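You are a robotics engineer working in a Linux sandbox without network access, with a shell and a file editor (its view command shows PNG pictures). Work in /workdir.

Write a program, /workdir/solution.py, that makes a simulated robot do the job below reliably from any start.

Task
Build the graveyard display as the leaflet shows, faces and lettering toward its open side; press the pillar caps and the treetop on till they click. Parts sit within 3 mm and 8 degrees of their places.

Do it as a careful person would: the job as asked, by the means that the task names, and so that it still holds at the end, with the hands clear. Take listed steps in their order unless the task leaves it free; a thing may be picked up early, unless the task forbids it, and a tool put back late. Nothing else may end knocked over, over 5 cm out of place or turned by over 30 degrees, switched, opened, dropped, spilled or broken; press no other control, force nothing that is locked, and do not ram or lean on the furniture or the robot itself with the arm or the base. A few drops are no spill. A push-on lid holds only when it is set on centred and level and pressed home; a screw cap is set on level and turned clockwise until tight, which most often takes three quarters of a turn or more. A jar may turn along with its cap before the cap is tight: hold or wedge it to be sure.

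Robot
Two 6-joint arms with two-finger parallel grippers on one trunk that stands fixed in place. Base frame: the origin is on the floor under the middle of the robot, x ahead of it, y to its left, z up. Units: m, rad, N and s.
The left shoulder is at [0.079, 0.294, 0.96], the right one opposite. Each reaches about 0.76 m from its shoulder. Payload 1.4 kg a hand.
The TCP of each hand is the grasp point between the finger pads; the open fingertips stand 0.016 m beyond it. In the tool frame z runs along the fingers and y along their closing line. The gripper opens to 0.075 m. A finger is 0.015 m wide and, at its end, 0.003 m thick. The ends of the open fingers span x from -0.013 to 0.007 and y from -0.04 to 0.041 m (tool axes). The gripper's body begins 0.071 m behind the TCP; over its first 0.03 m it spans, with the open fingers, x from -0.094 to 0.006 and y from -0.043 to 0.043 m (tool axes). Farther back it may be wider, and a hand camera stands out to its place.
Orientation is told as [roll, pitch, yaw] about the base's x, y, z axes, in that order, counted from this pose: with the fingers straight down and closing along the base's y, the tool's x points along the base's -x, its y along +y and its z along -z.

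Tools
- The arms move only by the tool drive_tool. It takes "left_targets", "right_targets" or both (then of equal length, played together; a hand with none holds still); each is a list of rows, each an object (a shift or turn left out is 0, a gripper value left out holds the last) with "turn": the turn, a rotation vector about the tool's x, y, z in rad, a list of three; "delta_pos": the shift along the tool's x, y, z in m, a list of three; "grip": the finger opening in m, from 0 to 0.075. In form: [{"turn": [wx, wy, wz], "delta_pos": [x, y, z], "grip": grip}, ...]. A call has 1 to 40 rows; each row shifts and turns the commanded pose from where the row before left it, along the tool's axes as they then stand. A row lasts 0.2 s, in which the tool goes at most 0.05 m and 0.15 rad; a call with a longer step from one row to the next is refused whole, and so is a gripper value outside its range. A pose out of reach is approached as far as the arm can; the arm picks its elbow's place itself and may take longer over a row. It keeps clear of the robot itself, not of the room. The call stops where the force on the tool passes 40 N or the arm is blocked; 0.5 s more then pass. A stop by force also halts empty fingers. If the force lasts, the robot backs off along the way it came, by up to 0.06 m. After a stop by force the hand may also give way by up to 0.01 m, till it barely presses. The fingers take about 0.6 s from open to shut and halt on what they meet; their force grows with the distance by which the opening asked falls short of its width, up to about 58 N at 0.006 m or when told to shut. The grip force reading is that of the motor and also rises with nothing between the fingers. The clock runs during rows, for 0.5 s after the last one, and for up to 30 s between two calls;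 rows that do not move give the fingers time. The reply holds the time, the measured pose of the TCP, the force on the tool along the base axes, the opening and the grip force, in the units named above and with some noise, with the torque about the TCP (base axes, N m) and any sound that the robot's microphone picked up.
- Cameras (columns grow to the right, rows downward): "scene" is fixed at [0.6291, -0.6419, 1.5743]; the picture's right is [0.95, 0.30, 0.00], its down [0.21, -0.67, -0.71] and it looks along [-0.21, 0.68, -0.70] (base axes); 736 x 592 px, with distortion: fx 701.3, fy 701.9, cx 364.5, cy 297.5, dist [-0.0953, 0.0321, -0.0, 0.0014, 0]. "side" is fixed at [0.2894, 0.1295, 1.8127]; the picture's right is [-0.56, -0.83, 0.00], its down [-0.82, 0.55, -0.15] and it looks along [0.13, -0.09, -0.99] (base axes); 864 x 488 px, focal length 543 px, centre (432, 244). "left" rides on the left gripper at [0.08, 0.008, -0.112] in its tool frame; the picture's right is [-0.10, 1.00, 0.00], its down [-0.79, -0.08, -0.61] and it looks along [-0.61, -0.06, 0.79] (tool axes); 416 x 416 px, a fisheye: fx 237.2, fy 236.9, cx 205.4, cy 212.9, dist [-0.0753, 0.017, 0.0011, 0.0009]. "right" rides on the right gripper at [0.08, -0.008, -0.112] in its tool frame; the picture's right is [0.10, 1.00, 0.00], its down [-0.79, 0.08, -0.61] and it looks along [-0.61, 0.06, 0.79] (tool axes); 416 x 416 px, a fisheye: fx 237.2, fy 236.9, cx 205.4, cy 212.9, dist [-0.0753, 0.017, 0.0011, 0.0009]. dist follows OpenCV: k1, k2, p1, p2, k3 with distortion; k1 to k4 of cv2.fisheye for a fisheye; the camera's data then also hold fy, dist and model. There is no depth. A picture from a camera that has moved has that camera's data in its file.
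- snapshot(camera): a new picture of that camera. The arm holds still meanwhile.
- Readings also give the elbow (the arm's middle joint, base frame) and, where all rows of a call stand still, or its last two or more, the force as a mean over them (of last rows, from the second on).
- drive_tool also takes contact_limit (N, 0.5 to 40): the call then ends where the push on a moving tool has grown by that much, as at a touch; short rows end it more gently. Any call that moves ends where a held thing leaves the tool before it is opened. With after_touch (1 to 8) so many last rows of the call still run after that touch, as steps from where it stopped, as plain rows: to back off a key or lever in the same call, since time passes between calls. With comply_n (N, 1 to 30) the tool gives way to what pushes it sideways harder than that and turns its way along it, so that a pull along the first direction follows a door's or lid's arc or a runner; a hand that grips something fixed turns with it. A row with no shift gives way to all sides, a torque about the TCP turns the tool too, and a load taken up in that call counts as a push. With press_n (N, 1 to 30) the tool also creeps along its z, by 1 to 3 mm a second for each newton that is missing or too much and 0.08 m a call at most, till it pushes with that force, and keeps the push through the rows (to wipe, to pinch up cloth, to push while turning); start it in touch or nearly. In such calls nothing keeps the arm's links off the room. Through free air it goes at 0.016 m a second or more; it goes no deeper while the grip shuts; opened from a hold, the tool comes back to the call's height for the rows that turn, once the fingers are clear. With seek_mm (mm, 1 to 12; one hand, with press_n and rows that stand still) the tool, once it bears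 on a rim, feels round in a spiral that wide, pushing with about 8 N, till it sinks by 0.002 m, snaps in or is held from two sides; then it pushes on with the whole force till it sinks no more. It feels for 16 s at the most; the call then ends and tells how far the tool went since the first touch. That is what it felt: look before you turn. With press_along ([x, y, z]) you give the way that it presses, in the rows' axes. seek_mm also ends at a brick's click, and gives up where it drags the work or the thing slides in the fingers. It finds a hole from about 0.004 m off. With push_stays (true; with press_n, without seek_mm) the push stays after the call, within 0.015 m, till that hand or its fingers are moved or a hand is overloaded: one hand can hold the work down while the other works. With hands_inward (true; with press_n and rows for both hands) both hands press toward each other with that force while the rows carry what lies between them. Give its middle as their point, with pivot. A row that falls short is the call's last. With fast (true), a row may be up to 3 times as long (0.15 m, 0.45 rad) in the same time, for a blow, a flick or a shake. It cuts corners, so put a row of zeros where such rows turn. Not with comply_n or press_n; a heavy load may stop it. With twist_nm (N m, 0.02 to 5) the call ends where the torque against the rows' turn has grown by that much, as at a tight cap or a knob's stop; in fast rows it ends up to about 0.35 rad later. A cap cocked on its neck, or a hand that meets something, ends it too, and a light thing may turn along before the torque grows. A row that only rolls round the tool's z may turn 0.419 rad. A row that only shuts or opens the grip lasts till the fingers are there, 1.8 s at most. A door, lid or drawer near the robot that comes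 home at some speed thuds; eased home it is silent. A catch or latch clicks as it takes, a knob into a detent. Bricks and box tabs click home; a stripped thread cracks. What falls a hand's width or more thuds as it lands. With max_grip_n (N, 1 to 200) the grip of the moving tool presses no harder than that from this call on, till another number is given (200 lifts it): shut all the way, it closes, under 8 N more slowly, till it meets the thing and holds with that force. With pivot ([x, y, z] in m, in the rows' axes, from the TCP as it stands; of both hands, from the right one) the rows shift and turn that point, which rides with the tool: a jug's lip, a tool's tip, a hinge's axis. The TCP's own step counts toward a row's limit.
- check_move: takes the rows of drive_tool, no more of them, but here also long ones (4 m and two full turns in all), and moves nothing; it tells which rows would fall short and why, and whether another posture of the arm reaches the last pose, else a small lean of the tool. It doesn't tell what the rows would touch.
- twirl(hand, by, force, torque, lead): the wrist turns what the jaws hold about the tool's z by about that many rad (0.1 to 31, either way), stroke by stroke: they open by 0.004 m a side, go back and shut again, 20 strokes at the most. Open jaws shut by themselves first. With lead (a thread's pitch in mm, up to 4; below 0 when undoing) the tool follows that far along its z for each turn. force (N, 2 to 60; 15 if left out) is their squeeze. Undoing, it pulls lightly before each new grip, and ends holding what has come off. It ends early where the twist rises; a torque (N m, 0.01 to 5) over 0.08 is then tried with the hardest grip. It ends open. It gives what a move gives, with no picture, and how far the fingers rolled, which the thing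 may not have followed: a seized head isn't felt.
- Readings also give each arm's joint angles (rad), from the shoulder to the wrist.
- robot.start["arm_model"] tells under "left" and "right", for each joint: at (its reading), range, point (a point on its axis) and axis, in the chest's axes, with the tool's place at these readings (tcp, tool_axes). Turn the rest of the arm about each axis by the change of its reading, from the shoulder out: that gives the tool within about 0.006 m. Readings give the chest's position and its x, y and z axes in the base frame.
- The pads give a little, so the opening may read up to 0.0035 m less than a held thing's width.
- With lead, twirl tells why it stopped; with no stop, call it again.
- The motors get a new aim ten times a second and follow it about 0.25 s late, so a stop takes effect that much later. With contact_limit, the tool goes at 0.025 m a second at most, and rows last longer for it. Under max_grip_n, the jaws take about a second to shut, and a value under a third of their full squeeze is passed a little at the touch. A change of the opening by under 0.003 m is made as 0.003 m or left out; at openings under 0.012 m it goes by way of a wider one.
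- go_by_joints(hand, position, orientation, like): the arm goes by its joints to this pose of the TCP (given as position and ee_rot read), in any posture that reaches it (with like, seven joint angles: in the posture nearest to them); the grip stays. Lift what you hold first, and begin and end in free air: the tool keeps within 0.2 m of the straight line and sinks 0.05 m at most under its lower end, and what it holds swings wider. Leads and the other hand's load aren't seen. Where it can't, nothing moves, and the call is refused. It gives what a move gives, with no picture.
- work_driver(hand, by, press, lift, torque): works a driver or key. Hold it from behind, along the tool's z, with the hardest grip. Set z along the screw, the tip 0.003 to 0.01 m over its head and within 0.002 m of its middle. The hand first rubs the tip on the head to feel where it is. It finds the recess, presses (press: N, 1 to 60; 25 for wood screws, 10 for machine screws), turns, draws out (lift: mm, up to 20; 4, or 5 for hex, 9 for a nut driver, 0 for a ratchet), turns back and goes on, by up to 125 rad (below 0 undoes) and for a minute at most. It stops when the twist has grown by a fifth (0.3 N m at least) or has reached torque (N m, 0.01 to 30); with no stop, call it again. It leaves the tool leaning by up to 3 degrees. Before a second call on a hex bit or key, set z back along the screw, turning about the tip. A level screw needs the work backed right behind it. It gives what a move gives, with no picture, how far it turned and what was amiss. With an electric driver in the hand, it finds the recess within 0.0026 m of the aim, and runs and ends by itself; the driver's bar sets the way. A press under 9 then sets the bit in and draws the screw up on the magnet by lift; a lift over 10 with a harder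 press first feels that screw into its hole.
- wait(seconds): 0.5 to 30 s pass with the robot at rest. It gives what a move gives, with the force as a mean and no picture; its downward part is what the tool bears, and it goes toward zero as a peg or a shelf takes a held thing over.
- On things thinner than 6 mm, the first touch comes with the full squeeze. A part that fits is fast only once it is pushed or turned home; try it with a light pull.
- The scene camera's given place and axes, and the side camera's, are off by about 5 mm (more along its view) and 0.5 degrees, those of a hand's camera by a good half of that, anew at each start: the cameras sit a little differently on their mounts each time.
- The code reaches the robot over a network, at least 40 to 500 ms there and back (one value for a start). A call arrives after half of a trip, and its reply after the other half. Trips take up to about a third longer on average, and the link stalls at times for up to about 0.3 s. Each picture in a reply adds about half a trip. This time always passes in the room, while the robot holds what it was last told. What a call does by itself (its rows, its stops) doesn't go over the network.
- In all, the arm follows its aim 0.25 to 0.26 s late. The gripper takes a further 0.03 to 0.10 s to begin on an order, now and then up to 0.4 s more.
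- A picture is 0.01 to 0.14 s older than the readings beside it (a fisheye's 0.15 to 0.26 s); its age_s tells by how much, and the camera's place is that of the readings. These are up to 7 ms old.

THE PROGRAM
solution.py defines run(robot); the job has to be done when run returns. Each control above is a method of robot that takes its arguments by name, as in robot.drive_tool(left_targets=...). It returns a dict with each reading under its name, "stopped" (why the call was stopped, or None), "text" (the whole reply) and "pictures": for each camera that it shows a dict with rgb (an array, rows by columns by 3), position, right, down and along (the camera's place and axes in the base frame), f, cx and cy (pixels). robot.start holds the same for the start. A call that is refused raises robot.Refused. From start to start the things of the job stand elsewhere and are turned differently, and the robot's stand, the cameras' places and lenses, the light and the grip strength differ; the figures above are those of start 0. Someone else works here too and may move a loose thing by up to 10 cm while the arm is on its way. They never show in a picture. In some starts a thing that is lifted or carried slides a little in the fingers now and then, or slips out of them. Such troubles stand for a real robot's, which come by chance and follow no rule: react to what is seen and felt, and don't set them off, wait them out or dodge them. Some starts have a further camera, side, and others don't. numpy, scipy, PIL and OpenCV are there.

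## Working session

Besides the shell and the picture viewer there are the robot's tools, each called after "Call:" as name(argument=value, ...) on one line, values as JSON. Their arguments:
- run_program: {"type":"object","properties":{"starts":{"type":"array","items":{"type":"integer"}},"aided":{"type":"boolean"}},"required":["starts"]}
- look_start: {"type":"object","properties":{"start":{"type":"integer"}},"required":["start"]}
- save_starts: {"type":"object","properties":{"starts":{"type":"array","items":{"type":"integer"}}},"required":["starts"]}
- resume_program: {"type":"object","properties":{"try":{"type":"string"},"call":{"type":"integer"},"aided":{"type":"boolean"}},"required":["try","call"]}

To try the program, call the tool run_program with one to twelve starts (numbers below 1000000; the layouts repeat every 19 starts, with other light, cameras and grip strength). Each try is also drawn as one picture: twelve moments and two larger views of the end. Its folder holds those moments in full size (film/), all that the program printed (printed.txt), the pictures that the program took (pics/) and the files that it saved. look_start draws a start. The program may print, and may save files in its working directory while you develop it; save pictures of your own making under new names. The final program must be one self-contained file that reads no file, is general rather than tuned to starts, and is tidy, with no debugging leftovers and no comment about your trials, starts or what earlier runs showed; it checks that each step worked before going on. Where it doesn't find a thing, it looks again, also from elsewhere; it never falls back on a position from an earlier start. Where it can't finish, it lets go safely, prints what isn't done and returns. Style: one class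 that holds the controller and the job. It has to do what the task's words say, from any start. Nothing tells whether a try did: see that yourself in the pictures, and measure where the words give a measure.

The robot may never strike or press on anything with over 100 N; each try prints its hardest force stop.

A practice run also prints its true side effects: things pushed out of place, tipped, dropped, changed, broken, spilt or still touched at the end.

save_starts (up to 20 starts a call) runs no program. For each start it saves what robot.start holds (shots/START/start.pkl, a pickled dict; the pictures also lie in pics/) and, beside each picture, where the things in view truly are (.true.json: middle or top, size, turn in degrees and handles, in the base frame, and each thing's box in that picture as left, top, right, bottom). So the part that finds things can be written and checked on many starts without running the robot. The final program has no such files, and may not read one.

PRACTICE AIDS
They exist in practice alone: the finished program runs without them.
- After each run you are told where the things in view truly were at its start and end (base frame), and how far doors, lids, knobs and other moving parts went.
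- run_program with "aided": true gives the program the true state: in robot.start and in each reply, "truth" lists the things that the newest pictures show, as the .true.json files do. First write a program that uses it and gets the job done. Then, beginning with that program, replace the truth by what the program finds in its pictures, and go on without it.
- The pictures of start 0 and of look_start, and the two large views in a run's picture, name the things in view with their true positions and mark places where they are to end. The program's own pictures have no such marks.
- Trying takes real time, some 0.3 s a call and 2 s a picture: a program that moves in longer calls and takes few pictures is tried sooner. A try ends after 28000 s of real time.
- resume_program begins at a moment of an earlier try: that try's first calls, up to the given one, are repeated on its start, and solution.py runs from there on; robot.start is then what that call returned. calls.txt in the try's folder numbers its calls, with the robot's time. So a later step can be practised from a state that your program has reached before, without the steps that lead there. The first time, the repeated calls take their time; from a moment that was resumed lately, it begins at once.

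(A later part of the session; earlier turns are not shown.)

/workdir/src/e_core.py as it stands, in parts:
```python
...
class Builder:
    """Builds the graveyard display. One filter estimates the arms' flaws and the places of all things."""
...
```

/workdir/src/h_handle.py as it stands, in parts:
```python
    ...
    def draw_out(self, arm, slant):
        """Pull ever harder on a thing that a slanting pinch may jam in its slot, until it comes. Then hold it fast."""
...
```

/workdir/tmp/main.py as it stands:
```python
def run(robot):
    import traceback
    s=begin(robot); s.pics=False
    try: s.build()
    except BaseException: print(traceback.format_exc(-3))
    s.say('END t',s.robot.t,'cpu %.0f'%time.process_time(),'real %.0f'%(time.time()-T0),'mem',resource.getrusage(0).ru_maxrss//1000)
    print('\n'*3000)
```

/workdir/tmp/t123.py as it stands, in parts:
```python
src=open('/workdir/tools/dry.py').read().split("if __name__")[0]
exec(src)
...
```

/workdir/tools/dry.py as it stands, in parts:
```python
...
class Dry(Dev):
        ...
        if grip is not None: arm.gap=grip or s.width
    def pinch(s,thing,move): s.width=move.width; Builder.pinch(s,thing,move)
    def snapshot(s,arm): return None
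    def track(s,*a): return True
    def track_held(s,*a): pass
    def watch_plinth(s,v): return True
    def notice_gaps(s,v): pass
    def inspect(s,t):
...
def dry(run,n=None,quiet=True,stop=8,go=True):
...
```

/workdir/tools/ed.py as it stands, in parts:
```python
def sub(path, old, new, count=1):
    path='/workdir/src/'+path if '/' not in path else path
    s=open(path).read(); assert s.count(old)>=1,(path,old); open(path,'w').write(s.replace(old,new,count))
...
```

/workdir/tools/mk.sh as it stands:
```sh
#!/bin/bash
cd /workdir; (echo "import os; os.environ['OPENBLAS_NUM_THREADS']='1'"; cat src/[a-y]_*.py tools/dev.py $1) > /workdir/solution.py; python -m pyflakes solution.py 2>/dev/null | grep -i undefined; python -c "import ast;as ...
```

```bash
cd /workdir && cat src/g_plan.py
```

```text
    # ------------------------------------------------------------ planning

    def obstacles(self, without=()):
        """All that an arm must keep clear of, but for the table's top and the other arm.

        The more often the task in hand has failed, the closer the hand may come; it may even brush the kit's own parts."""
        leeway = min(self.busy.failures if self.busy else 0, 5) * 0.5 * MM
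        out, margin = [make_obstacle(BEAM, np.eye(4), 0.01 - 4 * leeway)], max(5 * MM - 6 * leeway, 0)
        if not self.rack.lost:
            out.append(make_obstacle(FURNITURE, self.where(self.rack), margin))
        return out + [make_obstacle(thing.kind.bulk, self.where(thing), margin if thing is self.leaflet else -leeway)
                      for thing in self.things if thing not in without and not thing.lost]

    def other(self, arm):
        return self.arms[arm is self.arms[0]]

    def arm_obstacle(self, arm, posture, gap, margin):
        middles, radii = self.arm_balls(arm, posture[None], gap, False)
        corners = middles[:, 0].T[:, None] + radii[:, None, None] * np.vstack([np.eye(3), -np.eye(3)])
        return make_obstacle(model([solid(corners.reshape(-1, 3) / MM, "hand")]), np.eye(4), margin)

    @staticmethod
    def posture(arm):
        return arm.angles + flaw_table(arm.side, arm.angles, arm.way) @ arm.flaws

    @staticmethod
    def arm_balls(arm, postures, gap, fine, load=None):
        frames = arm.root.place @ arm_frames(arm.side, postures)
        groups = LINK_BALLS + [(6, hand_balls([arm.side], gap, fine))]
        if load is not None:
            groups.append((6, np.c_[load, np.zeros(len(load))]))
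        return (np.concatenate([carried(frames[:, link], balls) for link, balls in groups], 2),
                np.concatenate([balls[:, 3] for _, balls in groups]).astype(np.float32))

    def room_for(self, arm, postures, gap, obstacles, fine=True, load=None, horizon=0.012):
        """The room that the arm has in each posture. The fingertips may come closer to the table than to things."""
        middles, radii = self.arm_balls(arm, postures, gap, fine, load)
        heights = middles[2] - radii - TABLE
        over_table = np.where((radii > 0) | (not fine), heights, np.minimum(3 * heights + MM, heights + 6 * MM)).min(1)
        from_root = (np.hypot(*(middles[:2, :, 13:] - arm.root.place[:2, 3, None, None])) - radii[13:] - 0.085).min(1)
        return np.min([over_table, from_root, clearance(middles, radii, obstacles, horizon)], 0)

    @staticmethod
    def strain(arm, tools):
        """Postures for tool poses, and a cost that grows without bound toward the ends of the arm's range."""
        postures, spare = solve_arm(arm.side, inverse(arm.root.place) @ tools)
        margin = np.minimum(postures - JOINT_LOW - np.maximum(arm.flaws[6:12], 0),
                            JOINT_HIGH - postures + np.minimum(arm.flaws[6:12], 0)).min(-1)
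        with np.errstate(divide="ignore"):
            slack = np.maximum(spare - 0.3 * MM, 0)
            return postures, 0.05 / np.maximum(margin - 0.03, 0) + 0.08 / np.sqrt(slack) + (7 * MM / (slack + MM)) ** 2

    def stance(self, thing):
        """The pose by which a thing is taken: a panel that leans in the rack counts as upright under its top."""
        place = self.where(thing)
        return turned_about(place, apply(place, Z * 0.039), least_turn(place[:3, 2], Z)) if thing.parent is self.rack else place

    def grasps_for(self, thing):
        grasps, arm = grasp_table(thing.kind), thing.parent
        return with_hold(grasps, inverse(thing.place), arm.gap + MM, arm.pinch) if arm in self.arms else grasps

    def odd_grasps(self, thing):
        """The usual pinches, and more that are made up from random attitudes in which the hand gets to the thing."""
        place, chance, count, usual = self.stance(thing), self.chance, 20000, grasp_table(thing.kind)
        families = [([tool] * 2, width, spot) for tool, width, spot in zip(usual.tools[:, 0], usual.widths, usual.spots)]
        obstacles, tools = self.obstacles([thing]), np.tile(np.eye(4), (count, 1, 1))
        for arm in self.arms:
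            outward = place[:3, 3] - arm.root.place[:3, 3]
            angles = np.c_[np.arctan2(outward[1], outward[0]) + chance.normal(size=count) * chance.choice([0.3, 1.3], count),
                           -chance.uniform(-0.3, 1.5, count), chance.uniform(-2, 2, count) * chance.choice([0.3, 1], count)]
            tools[:, :3, :3] = place[:3, :3].T @ Rotation.from_euler("ZYZ", angles).as_matrix() @ DOWNWARD
            for (middle, yaw, width), spot in product(thing.kind.pinches, PAD_SPOTS[::2]):
                middle, gaps = np.multiply(middle, MM), np.full(count, width * MM + OPENING)
                tools[:, :3, 3] = middle - tools[:, :3, :3] @ spot
                lines = settled_lines(thing.kind, yaw, tools[:, :3, 1])
                postures, strain = self.strain(arm, place @ tools)
                kept = np.flatnonzero((np.sum(lines * tools[:, :3, 1], 1) > np.cos((14 if thing.kind.rights else 38) * DEG))
                                      & (strain < 30) & (lowest_of_hand(place @ tools, gaps) > TABLE))[:700]
                if len(kept):
                    for k in kept[self.room_for(arm, postures[kept], gaps[0], obstacles, False) > MM][:400 // len(thing.kind.pinches)]:
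                        settled = turned_about(tools[k], middle, least_turn(tools[k, :3, 1], lines[k]))
                        families.append(([settled, tools[k].copy()], width * MM, spot))
        return make_grasps(thing.kind, families)

    def make_station(self, grasps, place, care=1.0, extra=0.0, source=False, seat=None):
        """A pose at which a thing is taken up or put down, with hopeful costs of all grasps of both arms there."""
        tools = place @ grasps.tools
        slant = np.abs((place @ grasps.held)[..., 2, 1])
        hopeful = (slant < (0.3 if seat and not source else 0.65)) & (tools[..., 2, 2] < -0.15) & (source | ~grasps.leaning)
        tools = tools[hopeful]
        shared = ((grasps.costs + extra + 12 * slant)[hopeful] + care * 2.5 * (1 + tools[:, 2, 2])
                  + np.where(lowest_of_hand(tools, grasps.openings[hopeful]) < TABLE, np.inf, 0))
        if seat and not source:
            shared += 5 * (tools[:, 2] @ CAMERA_MOUNTS[1][:, 3] + seat.depth + 0.007 < TABLE + LOW_VIEW)
        if seat and seat.kind.name == "cap" and not source:
            overhang = np.linalg.norm(tools[:, :2] @ (-0.044, 0, -0.24, 1) - place[:2, 3], axis=1)
            shared += np.where(overhang < 0.08, (overhang / 0.06) ** 4, np.inf)
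        costs = np.full((2,) + hopeful.shape, np.inf, np.float32)
        for row, arm in zip(costs, self.arms):
            row[hopeful] = shared + care * self.strain(arm, tools)[1]
        return Record(place=place, costs=costs, checked=np.isinf(costs), best=costs.min(2), settles=None, seat=seat,
                      rise=max(STAND_OFF, seat.depth + HOVER) if seat else STAND_OFF)

    def source_station(self, thing, grasps):
        """The station at which a thing is now. After failures chance has a say in the grasp."""
        seat = next((seat for seat in SEATS if seat.kind is thing.kind and self.occupant(seat) is thing), None)
        whims = self.chance.exponential(0.6 * thing.failures, (len(grasps.costs), 1))
        station = self.make_station(grasps, self.stance(thing), 0.5, whims, True, seat)
        for index, arm in enumerate(self.arms):
            if arm.held is thing:
                station.costs[:], station.checked[:] = np.inf, True
                station.costs[index, 0, 0] = 0
                station.best = station.costs.min(2)
        return station

    def check_station(self, station, grasps, index, beyond, obstacles):
        """Replace the most promising hopeful costs of one arm at a station by true ones."""
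        arm = self.arms[index]
        promise = np.where(station.checked[index], np.inf, station.costs[index] + beyond[:, None]).ravel()
        chosen = np.argsort(promise)[:40]
        families, variants = np.unravel_index(chosen[np.isfinite(promise[chosen])], grasps.costs.shape)
        for opening in np.unique(grasps.openings[families, variants]):
            at = tuple(k[grasps.openings[families, variants] == opening] for k in (families, variants))
            ways = approaches(station.place @ grasps.tools[at], station.rise)
            postures, strain = self.strain(arm, ways)
            room = self.room_for(arm, postures.reshape(-1, 6), opening, obstacles).reshape(len(ways), -1).min(0)
            with np.errstate(divide="ignore"):
                station.costs[index][at] += 3 * MM / np.maximum(room - 0.7 * MM, 0) - 0.26 + 0.2 * (strain.max(0) - strain[0])
            station.checked[index][at] = True
        station.best = station.costs.min(2)

    def free_spots(self, thing, obstacles):
        """Roomy spots on the table: one near each arm and one between them."""
        grid = np.stack(np.meshgrid(np.arange(-0.08, 0.48, 0.01), np.arange(-0.205, 0.05, 0.01), [0.008]), -1)
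        points = apply(self.where(self.rack), grid.reshape(-1, 3))
        room = clearance(points.T[..., None], np.zeros(1), obstacles + self.reserved, 0.07) - thing.shape.radius
        spots = []
        for wish in ((0.42, 0.2), (0.42, -0.2), (0.38, 0.0)):
            score = np.where(room > 0.008, room - 0.2 * np.linalg.norm(points[:, :2] - wish, axis=1), -np.inf)
            for spot in spots:
                score[np.linalg.norm(points[:, :2] - spot, axis=1) < 0.05] = -np.inf
            if np.isfinite(score.max()):
                spots.append(points[score.argmax(), :2])
        return spots

    def stopovers(self, thing, grasps, obstacles):
        """Stations where the thing can be set down and taken anew: on the table or, for a fence, in the rack."""
        kind, stations = thing.kind, []
        if kind.name == "fence":
            return [self.make_station(grasps, self.seat_pose(slot), seat=slot) for slot in SLOTS
                    if slot.kind is kind and not self.occupant(slot)]
        now, held = self.where(thing)[2, :3], thing.parent in self.arms
        ups = [Z] + (kind.rests[1:] if held or now[2] < -0.5 else [now] if now[2] < 0.9 else [])
        for x, y in self.free_spots(thing, obstacles):
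            for up in ups:
                for yaw in np.arange(0, 360 / kind.turns if up is Z else 360, 30) * DEG:
                    place = resting(thing.shape, rot_z(yaw) @ turn(least_turn(up, Z)), x, y)
                    stations.append(self.make_station(grasps, place, 0.5, 0.0 if up is Z else 0.5))
                if up is Z and now[2] < 0.5 and kind.rights:
                    upright = stations[-1]
                    for yaw in np.arange(0, 360, 30) * DEG:
                        for lean in np.array([X, Y][:1 if kind.turns == ROUND else 2]) * kind.rights * DEG:
                            stations.append(self.make_station(grasps, resting(thing.shape, rot_z(yaw) @ turn(lean), x, y), 0.5, 1.0))
                            stations[-1].settles = upright
        return stations

    def plan(self, things, goals=None, seat=None, ignored=()):
        """The first move of the cheapest way to bring one of the things to a goal pose or else to any free spot."""
        moves = []
        for indirect, odd, enough in ((False, False, 7), (True, False, 14), (True, True, 0)):
            for thing in things:
                if odd and thing.parent in self.arms:
                    continue
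                grasps = self.odd_grasps(thing) if odd else self.grasps_for(thing)
                stops = self.stopovers(thing, grasps, self.obstacles([thing])) if indirect or goals is None else []
                ends = stops if goals is None else [self.make_station(grasps, goal, seat=seat) for goal in goals]
                move = ends and self.cheapest(grasps, self.source_station(thing, grasps), stops * indirect, ends,
                                              self.obstacles([thing, *ignored]))
                if move:
                    move.thing = thing
                    moves.append(move)
            if min((move.cost for move in moves), default=np.inf) < enough + 7 * (goals is None):
                break
        return min(moves, key=lambda move: move.cost, default=None)

    def make_room(self, things, goals, seat):
        """A move that takes a loose part out of the way of the hand that is to fetch one of the things."""
        ends = np.array([self.where(things[0])] + ([self.seat_pose(seat)] if seat else []))[:, :3, 3]
        loose = [thing for thing in self.parts if not thing.lost and thing not in [*things, *self.seated.values()]]
        loose.sort(key=lambda thing: np.linalg.norm(ends - self.where(thing)[:3, 3], axis=1).min())
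        for count in (1, 2, 4, 8):
            move = self.plan(things, goals, seat, loose[:count])
            if move:
                postures = self.strain(move.arm, approaches(np.array([self.stance(move.thing) @ move.grasp, move.tool]), move.lift))[0]
                blockers = [thing for thing in loose[:count] if self.room_for(move.arm, postures.reshape(-1, 6), move.opening, [
                    make_obstacle(thing.kind.bulk, self.where(thing))]).min() < 2 * MM]
                self.reserved += [self.arm_obstacle(move.arm, posture, move.opening, 0.01) for posture in postures[0]]
                return self.plan(blockers) if blockers else move
        return None

    def any_way_down(self, thing):
        """A move that lays a held thing on the table in whatever attitude leaves it least far to fall."""
        arm, obstacles, count, moves = thing.parent, self.obstacles([thing]), 6000, []
        tools, gaps = np.tile(np.eye(4), (count, 1, 1)), np.full(count, arm.gap + OPENING)
        tools[:, :3, :3] = Rotation.random(count, random_state=self.chance).as_matrix()
        places = tools @ thing.place
        lowest = np.minimum((places[:, 2, :3] @ thing.shape.corners.T).min(1) + places[:, 2, 3], lowest_of_hand(tools, gaps) - 2 * MM)
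        middles = places[:, :3] @ np.r_[thing.shape.middle, 1]
        for x, y in self.free_spots(thing, obstacles):
            tools[:, :3, 3] = np.c_[x - middles[:, 0], y - middles[:, 1], TABLE - lowest]
            postures, strain = self.strain(arm, approaches(tools, STAND_OFF))
            costs = strain.max(0) + 200 * (middles[:, 2] - lowest) + 2 * tools[:, 2, 2]
            for k in np.argsort(costs)[:30]:
                if np.isfinite(costs[k]) and self.room_for(arm, postures[:, k], gaps[0], obstacles).min() > 2 * MM:
                    moves.append(Record(arm=arm, thing=thing, cost=costs[k], seat=None, tool=tools[k].copy(), width=arm.gap,
                                        held=inverse(thing.place)))
        return min(moves, key=lambda move: move.cost, default=None)

    def cheapest(self, grasps, source, stops, ends, obstacles):
        for _ in range(60):
            layers = [(ends, np.zeros(len(ends)))]
            onward = [np.min([end.best for end in ends], 0)]
            for _ in range(3 if stops else 0):
                layers.append((stops, np.array([((stop.settles or stop).best + onward[-1]).min() + 2 for stop in stops])))
                onward.append(np.min([stop.best + value for stop, value in zip(*layers[-1])], 0))
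            totals = [(source.best + cost).min() for cost in onward]
            if not np.isfinite(min(totals)):
                return None
            station, moves, sure = source, [], True
            for level in range(int(np.argmin(totals)), -1, -1):
                index, family = np.unravel_index((station.best + onward[level]).argmin(), station.best.shape)
                stations, values = layers[level]
                target = stations[np.argmin([other.best[index, family] for other in stations] + values)]
                taking, putting = (s.costs[index, family].argmin() for s in (station, target))
                move = make_move(self.arms[index], grasps, family, taking)
                move.cost, move.lift, move.seat = min(totals), station.rise, target.seat
                move.tool = target.place @ grasps.tools[family, putting]
                moves.append(move)
                for one, variant, beyond in ((station, taking, onward[level]), (target, putting, station.best)):
                    if not one.checked[index, family, variant]:
                        sure = False
                        self.check_station(one, grasps, index, beyond[index], obstacles)
                station = target.settles or target
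            if sure:
                return moves[0]
        return None

    def waypoints(self, arm, ends):
        """Random postures to pass through between two others, with the hand drawn back, up and in."""
        share, lift, fold = self.chance.random((3, 130, 1))
        nodes = ends[0] + np.clip(2 * share - 0.5, 0, 1) * (ends[1] - ends[0])
        tools = arm_frames(arm.side, nodes[:60])[:, 6]
        inward = -tools[:, :3, 3] * [1, 1, 0] / np.linalg.norm(tools[:, :2, 3], axis=1, keepdims=True)
        back, rise, drawn = self.chance.random((3, 60, 1)) ** 2
        tools[:, :3, 3] += 0.14 * rise * Z + 0.16 * drawn * inward - 0.06 * back * tools[:, :3, 2]
        nodes += lift ** 2 * [0, -0.9, 0, 0, 0, 0] + (1.3 * fold - 0.3) * lift * [0, -0.4, 0.9, -0.6, 0, 0]
        nodes[:60] = solve_arm(arm.side, tools)[0]
        nodes[100:] += self.chance.normal(size=(30, 6)) * [0.2, 0.1, 0.1, 0.3, 0.3, 0.4]
        return np.clip(nodes, JOINT_LOW + 0.12, JOINT_HIGH - 0.12)

    def route(self, arm, goal, gap, strictness):
        """Postures that lead to the goal posture clear of everything, or None."""
        ends, other = np.array([self.posture(arm), goal]), self.other(arm)
        obstacles = self.obstacles([arm.held]) + [self.arm_obstacle(other, self.posture(other), other.gap, 0.03)]
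        load = apply(arm.held.place, arm.held.kind.points) if arm.held else None
        weights = np.array([0.5, 0.5, 0.4, 0.25, 0.2, 0.08])

        def room_at(postures, late):
            """The room in each posture, with the fingers as they are now or, late on the way, as they are to be."""
            room = np.zeros(len(postures))
            for chosen, width in ((~late, arm.gap), (late, gap)):
                if chosen.any():
                    room[chosen] = self.room_for(arm, postures[chosen], width, obstacles, False, load, 0.03)
            return room

        def lack(postures):
            """How much of the wanted room each posture lacks; no end of it where there is too little."""
            distances = np.linalg.norm((postures[:, None] - ends) * weights, axis=-1)
            wanted = np.minimum(0.028, (at_ends + 0.35 * distances).min(1))
            room = room_at(postures, distances[:, 1] < distances[:, 0])
            return np.where(room < np.minimum(strictness * wanted, wanted) - 2.5 * MM, 100, np.maximum(wanted - room, 0))

        at_ends = room_at(ends, np.array([False, True]))
        nodes = self.waypoints(arm, ends)
        nodes = np.vstack([ends, nodes[lack(nodes) < 0.03 * (1 - strictness)]])
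        lengths = np.linalg.norm((nodes[:, None] - nodes) * weights, axis=-1)
        costs, unchecked = lengths + 0.04, np.ones(lengths.shape, bool)
        for tries in range(100):
            total, before = shortest_path(costs + 0.01 * tries * unchecked, indices=1, return_predecessors=True)
            if total[0] > 100:
                return None
            path = [0]
            while path[-1] != 1:
                path.append(before[path[-1]])
            legs = [leg for leg in zip(path, path[1:]) if unchecked[leg]]
            if not legs:
                return nodes[path]
            for a, b in legs:
                postures = np.linspace(nodes[a], nodes[b], int(lengths[a, b] / 0.012) + 2)
                costs[a, b] = costs[b, a] = costs[a, b] + 15 * lack(postures).max()
                unchecked[a, b] = unchecked[b, a] = False
        return None
```

```bash
cd /workdir && cat src/d_grasps.py; head -30 src/a_geometry.py; cat tools/off.py
```

```text
# ---------------------------------------------------------------- room for the arm

def row_of_balls(start, end, radius, count):
    return np.c_[np.linspace(start, end, count), np.full(count, radius)] * MM


def finger_balls(fine):
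    """Balls (x, y, z, radius) that cover the finger on the tool's +y side when the hand is shut."""
    tip, stem = hand_shape(1, 0).solids[:2]
    groups = [(skin(model([tip]), 0.0035 if fine else 0.01), 0), (skin(model([stem]), 0.009 if fine else 0.02), 1.5 * MM)]
    return np.vstack([np.c_[points, np.full(len(points), radius)] for points, radius in groups]
                     + [row_of_balls((-70, y, -67), (-96, y, -67), 6, 4) for y in (8, 20)])


FINGER_BALLS = {fine: finger_balls(fine) for fine in (False, True)}
PALM_BALLS = np.vstack([row_of_balls((-2, y, -81), (-88, y, -81), 12, 6) for y in (-34, -12, 12, 34)]
                       + [row_of_balls((-44, 0, -100), (-44, 0, -175), 32, 4), row_of_balls((-82, 0, -98), (0, 0, 0), 18, 1)])
LINK_BALLS = [(1, row_of_balls((0, 0, 130), (0, 0, 264), 42, 4)), (2, row_of_balls((-55, 0, 30), (-60, 0, 245), 38, 7)),
              (3, row_of_balls((0, 0, 40), (-62, 0, 68), 43, 2))]


def hand_balls(sides, gap, fine):
    """Balls that cover the hand, with the camera as it sits on the given sides, in the tool's frame."""
    finger = FINGER_BALLS[fine] + [0, gap / 2, 0, 0]
    cameras = [row_of_balls((-10, 0, -112), (75, 8 * side, -121), 8, 9) for side in sides]
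    cameras += [row_of_balls((88.5, 9 * side, -123), (0, 0, 0), 17, 1) for side in sides]
    return np.vstack([finger, finger * [1, -1, 1, 1], PALM_BALLS] + cameras)


def lowest_of_hand(tools, gaps):
    """Roughly, the height of the hand's lowest point in each of many poses."""
    ups, fingers = tools[:, 2], np.array([(6.3, 2.7, 15.5), (-4.8, 2.7, 15.5), (-20.9, 5.3, -4.3), (-100, 22, -63)]) * MM
    heights = ups[:, ::2] @ fingers[:, ::2].T - np.abs(ups[:, 1:2]) * (fingers[:, 1] + gaps[:, None] / 2)
    return ups[:, 3] + np.minimum(heights.min(1), ups[:, :3] @ (0.0885, 0, -0.123) - 0.02)


def carried(places, balls):
    """The middles of the balls for each of many poses, as x, y and z tables."""
    rows = np.moveaxis(places[:, :3], 1, 0).astype(np.float32)
    return rows @ np.c_[balls[:, :3], np.ones(len(balls))].T.astype(np.float32)


def make_obstacle(shape, place, margin=0.0):
    solids = moved(shape.solids, place)
    lows, highs = (np.array([pick(part.corners, 0) for part in solids]) for pick in (np.min, np.max))
    return Record(solids=solids, lows=lows, highs=highs, margin=margin)


def clearance(middles, radii, obstacles, horizon=0.02):
    """For each row of balls, the least room between them and the obstacles, up to a horizon."""
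    room = np.full(middles.shape[1], horizon)
    low, high = (middles - radii).min(2), (middles + radii).max(2)
    for obstacle in obstacles:
        reach = horizon + obstacle.margin
        start, end = obstacle.lows.min(0)[:, None] - reach, obstacle.highs.max(0)[:, None] + reach
        rows = np.flatnonzero(np.all((high > start) & (low < end), 0))
        if not len(rows):
            continue
        near = middles[:, rows]
        row, ball = np.nonzero(np.all((near + radii > start[..., None]) & (near - radii < end[..., None]), 0))
        points = near[:, row, ball]
        gaps = np.full(len(row), reach)
        for part, start, end in zip(obstacle.solids, obstacle.lows, obstacle.highs):
            boxed = np.maximum(start[:, None] - points, points - end[:, None]).max(0) - radii[ball]
            close = np.flatnonzero(boxed < gaps)
            outside = (part.normals @ points[:, close] - part.offsets[:, None]).max(0) - radii[ball[close]]
            gaps[close] = np.minimum(gaps[close], np.maximum(outside, boxed[close]))
        np.minimum.at(room, rows[row], gaps - obstacle.margin)
    return room


# ---------------------------------------------------------------- grasps

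PAD_SPOTS = np.array([(-0.5, 0, 10.5), (-2, 0, 4), (0.3, 0, 13.5)]) * MM
OPENING = 9 * MM
WIDE = 75 * MM
STAND_OFF = 45 * MM
HOVER = 26 * MM
FINGERTIPS = np.array([0.75, 0, 15.5]) * MM
FORK = np.array([0, -1.5, 20.5]) * MM
FORK_PRESSES = np.array([pose(FORK, hand_turn(yaw * DEG, 15 * DEG)) @ pose(-FINGERTIPS) for yaw in (0, 180, 50, 230, 117, 297)])
FENCE_HOLDS = np.array([pose((x, 0, 0.039), hand_turn(yaw * DEG, tilt * DEG)) @ pose(-PAD_SPOTS[0])
                        for x, yaw, tilt in product((-0.03, 0, 0.03), (0, 180), (0, 20, 40))])
PAST_TWIGS = [((0, 0, z), closing + 180 * (tilt > 0), tilt, 17)
              for z, closing, tilt in product((4, 6), range(-6, 10, 3), (-57, -54, -51, -48, -34, -31, 70, 73, 76, 79))]
FENCE_LEANS = (0, -8, 8, -14, 14, -20, 20, -26, 26, -32, 32)


def room_round(kind, tools, gaps, back):
    """The room that the fingers, opened so wide and drawn back so far, have beside the thing that they pinch."""
    room, own = np.zeros(len(tools)), [make_obstacle(kind.bulk, np.eye(4))]
    for gap in np.unique(gaps):
        balls, alike = hand_balls((-1, 1), gap, True), np.flatnonzero(gaps == gap)
        for rows in np.array_split(alike, 1 + len(alike) // 300):
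            room[rows] = clearance(carried(tools[rows] @ pose(-Z * back), balls), balls[:, 3], own, 0.002)
    return room


def make_grasps(kind, families):
    """A table of pinches by family and variant. Any variant of a family leaves the thing held alike.

    A family gives the hold and poses askew to it from which the thing settles into it, the width, and the spot on the pads."""
    tools, widths, spots = (np.array(column) for column in zip(*families))
    kept = room_round(kind, tools[:, 0], widths, 0) > -1.6 * MM
    tools, widths, spots = tools[kept], widths[kept], spots[kept]
    skews = np.linalg.norm(np.cross(tools[:, :, :3, 1], tools[:, :1, :3, 1]), axis=-1)
    openings = widths[:, None] + OPENING + np.round(12 * skews) * 2 * MM
    middles = tools[:, 0, :3, 3] + (tools[:, 0, :3, :3] @ spots[..., None])[..., 0]
    costs = (spots[:, 2:] > 12 * MM) + skews / (8 * DEG) + 8 * np.abs(middles[:, :1])
    costs += 250 * np.abs(middles[:, 1:2]) * (kind.name != "plinth")
    for column, back in product(range(tools.shape[1]), (0, 0.012, 0.026)):
        rows = np.flatnonzero(np.isfinite(costs[:, 0] + costs[:, column]))
        room = room_round(kind, tools[rows, column], openings[rows, column], back)
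        costs[rows, column] += np.where(room > 0.3 * MM, 2 - room / MM, np.inf)
    kept = np.isfinite(costs[:, 0])
    columns = np.tile(np.arange(tools.shape[1]), kind.turns)
    spins = np.repeat([pose(rotation=rot_z(2 * np.pi * k / kind.turns)) for k in range(kind.turns)], tools.shape[1], 0)
    return Record(tools=spins @ tools[kept][:, columns], held=spins @ tools[kept, :1], openings=openings[kept][:, columns],
                  costs=costs[kept][:, columns], widths=widths[kept], spots=spots[kept], leaning=columns > 0, spins=spins)


def grasp_table(kind):
    """The usual ways to pinch a kind."""
    if not kind.grasps:
        leans, pinches, families = FENCE_LEANS if kind.name == "fence" else (0,), PAST_TWIGS * (kind.name == "treetop"), []
        for middle, yaw, width in kind.pinches:
            yaws = np.arange(12, 372, 15) if yaw is None else np.arange(yaw, yaw + 360, 90 if kind.turns == 4 else 180)
            pinches += product([middle], yaws[yaws - yaws[0] < 360 / kind.turns], range(-180, 180, 10), [width])
        for (middle, closing, tilt, width), spot in product(pinches, PAD_SPOTS[:1 if kind.name == "fence" else 3]):
            attitude = hand_turn((closing - 90) * DEG, tilt * DEG)
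            tools = [pose(np.multiply(middle, MM), rot_x(lean * DEG) @ attitude) @ pose(-spot) for lean in leans]
            families.append((tools, width * MM, spot))
        kind.grasps = make_grasps(kind, families)
    return kind.grasps


def settled_lines(kind, yaw, lines):
    """For fingers that close askew along these lines of a thing's frame: the lines along which they end up holding it."""
    bearings = np.arctan2(lines[:, 1], lines[:, 0])
    if yaw is not None:
        bearings -= wrap(bearings - yaw * DEG, np.pi / 2 if kind.turns == 4 else np.pi)
    return np.c_[np.cos(bearings), np.sin(bearings), np.zeros(len(lines))]


def with_hold(grasps, hold, width, spot):
    """The table with a hand's present hold as its first family."""
    tools, row = grasps.spins @ hold, np.zeros(len(grasps.spins))
    first = dict(tools=tools, held=tools, openings=row + width + OPENING, costs=row, widths=width, spots=spot)
    return Record(leaning=grasps.leaning, **{name: np.concatenate([[value], getattr(grasps, name)]) for name, value in first.items()})


def make_move(arm, grasps, family, variant):
    return Record(arm=arm, width=grasps.widths[family], spot=grasps.spots[family],
                  grasp=grasps.tools[family, variant], held=grasps.held[family, variant],
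                  opening=grasps.openings[family, variant], leaning=grasps.leaning[variant])


def approaches(tools, rise):
    """The tool poses, and poses on the ways to them along the fingers and from above."""
    return np.array([tools] + [way for k in (0.4, 1) for way in (tools @ pose(-Z * k * STAND_OFF), pose(Z * k * rise) @ tools)])


def resting(shape, rotation, x, y, floor=TABLE):
    """The pose of a shape that is turned so and lies on a floor with its middle over x, y."""
    middle = rotation @ shape.middle
    return pose((x - middle[0], y - middle[1], floor - (shape.corners @ rotation[2]).min()), rotation)


from collections import Counter
from itertools import islice, product
from types import SimpleNamespace as Record

import cv2
import numpy as np
from scipy.linalg import block_diag
from scipy.ndimage import maximum_filter
from scipy.sparse.csgraph import shortest_path
from scipy.spatial import ConvexHull
from scipy.spatial.transform import Rotation

cv2.setNumThreads(1)
MM = 0.001
DEG = np.pi / 180
UNITS = np.array([MM, MM, MM, DEG, DEG, DEG])
UP = np.array([0.0, 0.0, 1.0])


# ---------------------------------------------------------------- rigid motions

def turn(vector):
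    return cv2.Rodrigues(np.asarray(vector, float))[0]


def turn_vector(matrix):
    return Rotation.from_matrix(matrix).as_rotvec()


def rot_x(a):
# offline: exec(open('tools/off.py').read()); s=load('034_start1')
import os,glob,sys
os.environ['OPENBLAS_NUM_THREADS']='1'
exec(compile(''.join(open(f).read() for f in sorted(glob.glob('/workdir/src/[a-y]_*.py'))+['/workdir/tools/dev.py']),'/workdir/tmp/all.py','exec'))
open('/workdir/tmp/all.py','w').write(''.join(open(f).read() for f in sorted(glob.glob('/workdir/src/[a-y]_*.py'))+['/workdir/tools/dev.py']))
class NoRobot:
    start={}
    class Refused(Exception): pass
def load(run,n=None):
    fs=sorted(glob.glob(f'/workdir/runs/{run}/state_*.pkl')); f=fs[-1] if n is None else [x for x in fs if int(x[-8:-4])<=n][-1]
    print(f); return restored(Dev,NoRobot(),f)
import json
class Replay:
    """Gives the recorded pictures of a run by call number."""
    start={}
    class Refused(Exception): pass
    def __init__(s,run):
        d='/workdir/runs/'+run; snaps=[int(l.split()[0]) for l in open(d+'/calls.txt') if 'snapshot' in l]
        fs=[f for f in sorted(glob.glob(d+'/pics/*.png'),key=lambda f:int(f.split('/')[-1].split('_')[0]) if f.split('/')[-1][0].isdigit() else 0) if '/000_' not in f and '_end' not in f]
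        s.files=dict(zip(snaps[-len(fs):],fs)); s.at=0
    def snapshot(s,camera):
        f=s.files[s.at]; p=json.load(open(f[:-4]+'.json')); p['rgb']=cv2.imread(f)[...,::-1]; s.last=p
        if 'centre' in p: p['cx'],p['cy']=p['centre']
        return {'pictures':{camera:p}}
def shot(s,R,arm,n):
    s.robot.r=R; R.at=n; s.robot.n=n-1; return s.snapshot(arm)
def shot2(s,R,n):
    R.at=n; name='left' if 'left' in R.files[n] else 'right'; arm=s.arms[name=='right']; p=R.snapshot(name)['pictures'][name]
    arm.position=(inverse(arm_root(arm.side)) @ given_pose(p) @ inverse(CAMERA_MOUNTS[arm.side]))[:3,3]; arm.gap=.075; arm.way=np.zeros(6); s.wander(arm,.3); return shot(s,R,arm,n)
def true_of(st,word):
    T=json.load(open(glob.glob(f'/workdir/shots/{st}/pics/*scene.true.json')[0])); T=T['things'] if isinstance(T,dict) else T
    return [t for t in T if word in t['name']]
```

```bash
cd /workdir && PYTHONPATH=tools python - <<'E'
from ed import *
sub('tools/dry.py',"    def pinch(s,thing,move): s.width=move.width; Builder.pinch(s,thing,move)","    width=0\n    def pinch(s,thing,move):\n        s.width=move.width\n        try: Builder.pinch(s,thing,move)\n        finally: s.width=0\n    def draw_out(s,*a): pass")
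E
cat tools/ed.py; (time python tools/dry.py 0 1 2 3 4 5 6 7 8 > tmp/dryA.txt 2>&1 &) ; time python tools/dry.py 10 11 12 13 14 15 16 17 18 > tmp/dryB.txt 2>&1; sleep 20; cat tmp/dryA.txt tmp/dryB.txt | grep -v '^/workdir' | cut -c1-250
```

```text
def sub(path, old, new, count=1):
    path='/workdir/src/'+path if '/' not in path else path
    s=open(path).read(); assert s.count(old)>=1,(path,old); open(path,'w').write(s.replace(old,new,count))
def between(path,a,b,new):
    path='/workdir/src/'+path if '/' not in path else path
    s=open(path).read(); i=s.index(a); j=s.index(b,i+1) if b else len(s); open(path,'w').write(s[:i]+new+s[j:])
The graveyard display is built.
fixed0 moves 22 drags 1 cpu 19 {} [('doll', 5), ('treetop', 5)]
The graveyard display is built.
fixed1 moves 20 drags 0 cpu 21 {} [('yellow pumpkin', 5), ('mound', 4), ('treetop', 6)]
The graveyard display is built.
fixed2 moves 25 drags 0 cpu 32 {} [('headstone', 15), ('headstone', 7), ('back right cap', 13), ('front right cap', 11), ('front right cap', 6), ('treetop', 9), ('treetop', 5)]
The graveyard display is built.
fixed3 moves 22 drags 0 cpu 26 {} [('mound', 6), ('back right cap', 5), ('treetop', 6)]
The graveyard display is built.
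fixed4 moves 21 drags 1 cpu 16 {} [('mound', 5), ('treetop', 11), ('treetop', 5)]
The graveyard display is built.
fixed5 moves 26 drags 1 cpu 21 {} [('headstone', 5), ('doll', 6), ('back right cap', 4), ('treetop', 7)]
The graveyard display is built.
fixed6 moves 25 drags 1 cpu 28 {} [('mound', 7), ('headstone', 8), ('ghost', 8), ('treetop', 9), ('treetop', 5)]
The graveyard display is built.
fixed7 moves 26 drags 1 cpu 43 {} [('cross', 6), ('trunk', 11), ('left fence', 4), ('right fence', 5), ('back right cap', 5), ('treetop', 12), ('treetop', 5)]
The graveyard display is built.
fixed10 moves 23 drags 1 cpu 22 {} [('right fence', 5), ('treetop', 7)]
The graveyard display is built.
fixed11 moves 24 drags 1 cpu 17 {} [('mound', 6), ('treetop', 6)]
The graveyard display is built.
fixed12 moves 23 drags 0 cpu 28 {} [('mound', 4), ('front right cap', 5), ('treetop', 10), ('treetop', 5)]
The graveyard display is built.
fixed13 moves 23 drags 0 cpu 37 {} [('mound', 6), ('front right cap', 5), ('treetop', 12), ('treetop', 5)]
The graveyard display is built.
fixed14 moves 24 drags 1 cpu 20 {} [('yellow pumpkin', 4), ('mound', 6), ('right fence', 5), ('back right cap', 5), ('front right cap', 7), ('treetop', 5)]
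The graveyard display is built.
fixed15 moves 23 drags 1 cpu 12 {} [('yellow pumpkin', 8), ('right fence', 4), ('front left cap', 9), ('front right cap', 5), ('treetop', 5)]
The graveyard display is built.
fixed16 moves 24 drags 1 cpu 20 {} [('front right cap', 7), ('treetop', 6)]
The graveyard display is built.
fixed17 moves 25 drags 1 cpu 26 {} [('ghost', 5), ('front right cap', 7), ('treetop', 9), ('treetop', 5)]
The graveyard display is built.
fixed18 moves 22 drags 1 cpu 19 {} [('treetop', 5)]
real	3m25.471s
user	3m22.945s
sys	0m0.243s
```

```bash
cd /workdir && cat tmp/dryA.txt | tail -3; grep -h END runs/044*/printed.txt; df -h /workdir | tail -1; du -sh runs; cat tools/brief.py; tools/mk.sh tmp/main.py; free -m
```

```text
fixed7 moves 26 drags 1 cpu 43 {} [('cross', 6), ('trunk', 11), ('left fence', 4), ('right fence', 5), ('back right cap', 5), ('treetop', 12), ('treetop', 5)]
The graveyard display is built.
fixed8 moves 24 drags 1 cpu 24 {} [('treetop', 25), ('treetop', 5)]
572 END t 1158.4 cpu 88 real 1206 mem 250
783 END t 1862.3 cpu 117 real 1786 mem 251
659 END t 1363.7 cpu 117 real 1448 mem 248
649 END t 1410.6 cpu 115 real 1484 mem 247
595 END t 1357.3 cpu 97 real 1389 mem 250
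644 END t 1275.6 cpu 108 real 1382 mem 251
747 END t 1603.4 cpu 133 real 1665 mem 248
602 END t 1237.3 cpu 105 real 1252 mem 249
/dev/vda        252G  5.5G   76G   7% /
3.7G	runs
import sys,re,glob
# usage: brief.py RUNPREFIX [level]
lev=int(sys.argv[2]) if len(sys.argv)>2 else 1
_p=print; seen={}
def print(*a):
    k=re.sub(r'[-\d. ]+','',' '.join(map(str,a)))
    if a[0]=='==': seen.clear()
    seen[k]=seen.get(k,0)+1
    if seen[k]<=3: _p(*a, *(['(more of these hidden)'] if seen[k]==3 else []))
for d in sorted(glob.glob(f'/workdir/runs/{sys.argv[1]}*')):
    n=0; print('==',d.split('/')[-1]); tb=False; late=False; plans=0; plan=None
    for l in open(d+'/printed.txt'):
        l=re.sub(' +',' ',l.rstrip()); w=l.split()
        if l.startswith('Traceback'): tb=True
        if tb and w and 'END' not in l: print(l[:150]); continue
        if len(w)<2: continue
        if w[1]=='try': n+=1
        elif w[1]=='PLAN':
            n=0; late=True; plans+=1; plan=re.sub(r'cpu\d+ ','',l)[:115]
            if lev: print(plan); plan=None
        elif w[1]=='PLACED':
            if lev and (w[-1] in('True','False')) or 'False' in w: print('  ',n,l[:120])
        elif w[1] in('TROUBLE','!','END','GAP') or w[0] in('Not','The') or (w[1]=='FOUND' and late and lev) or (lev and w[1] in('DRAG','FACED','handle','fork')):
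            if w[1]=='!' and 'snap' in l: continue
            if plan and w[1] in('TROUBLE','!'): print(plan); plan=None
            print('  ',l[:150], f'plans {plans}' if w[1]=='END' else '')
               total        used        free      shared  buff/cache   available
Mem:            3984         374        3421          13         432        3609
Swap:              0           0           0
```

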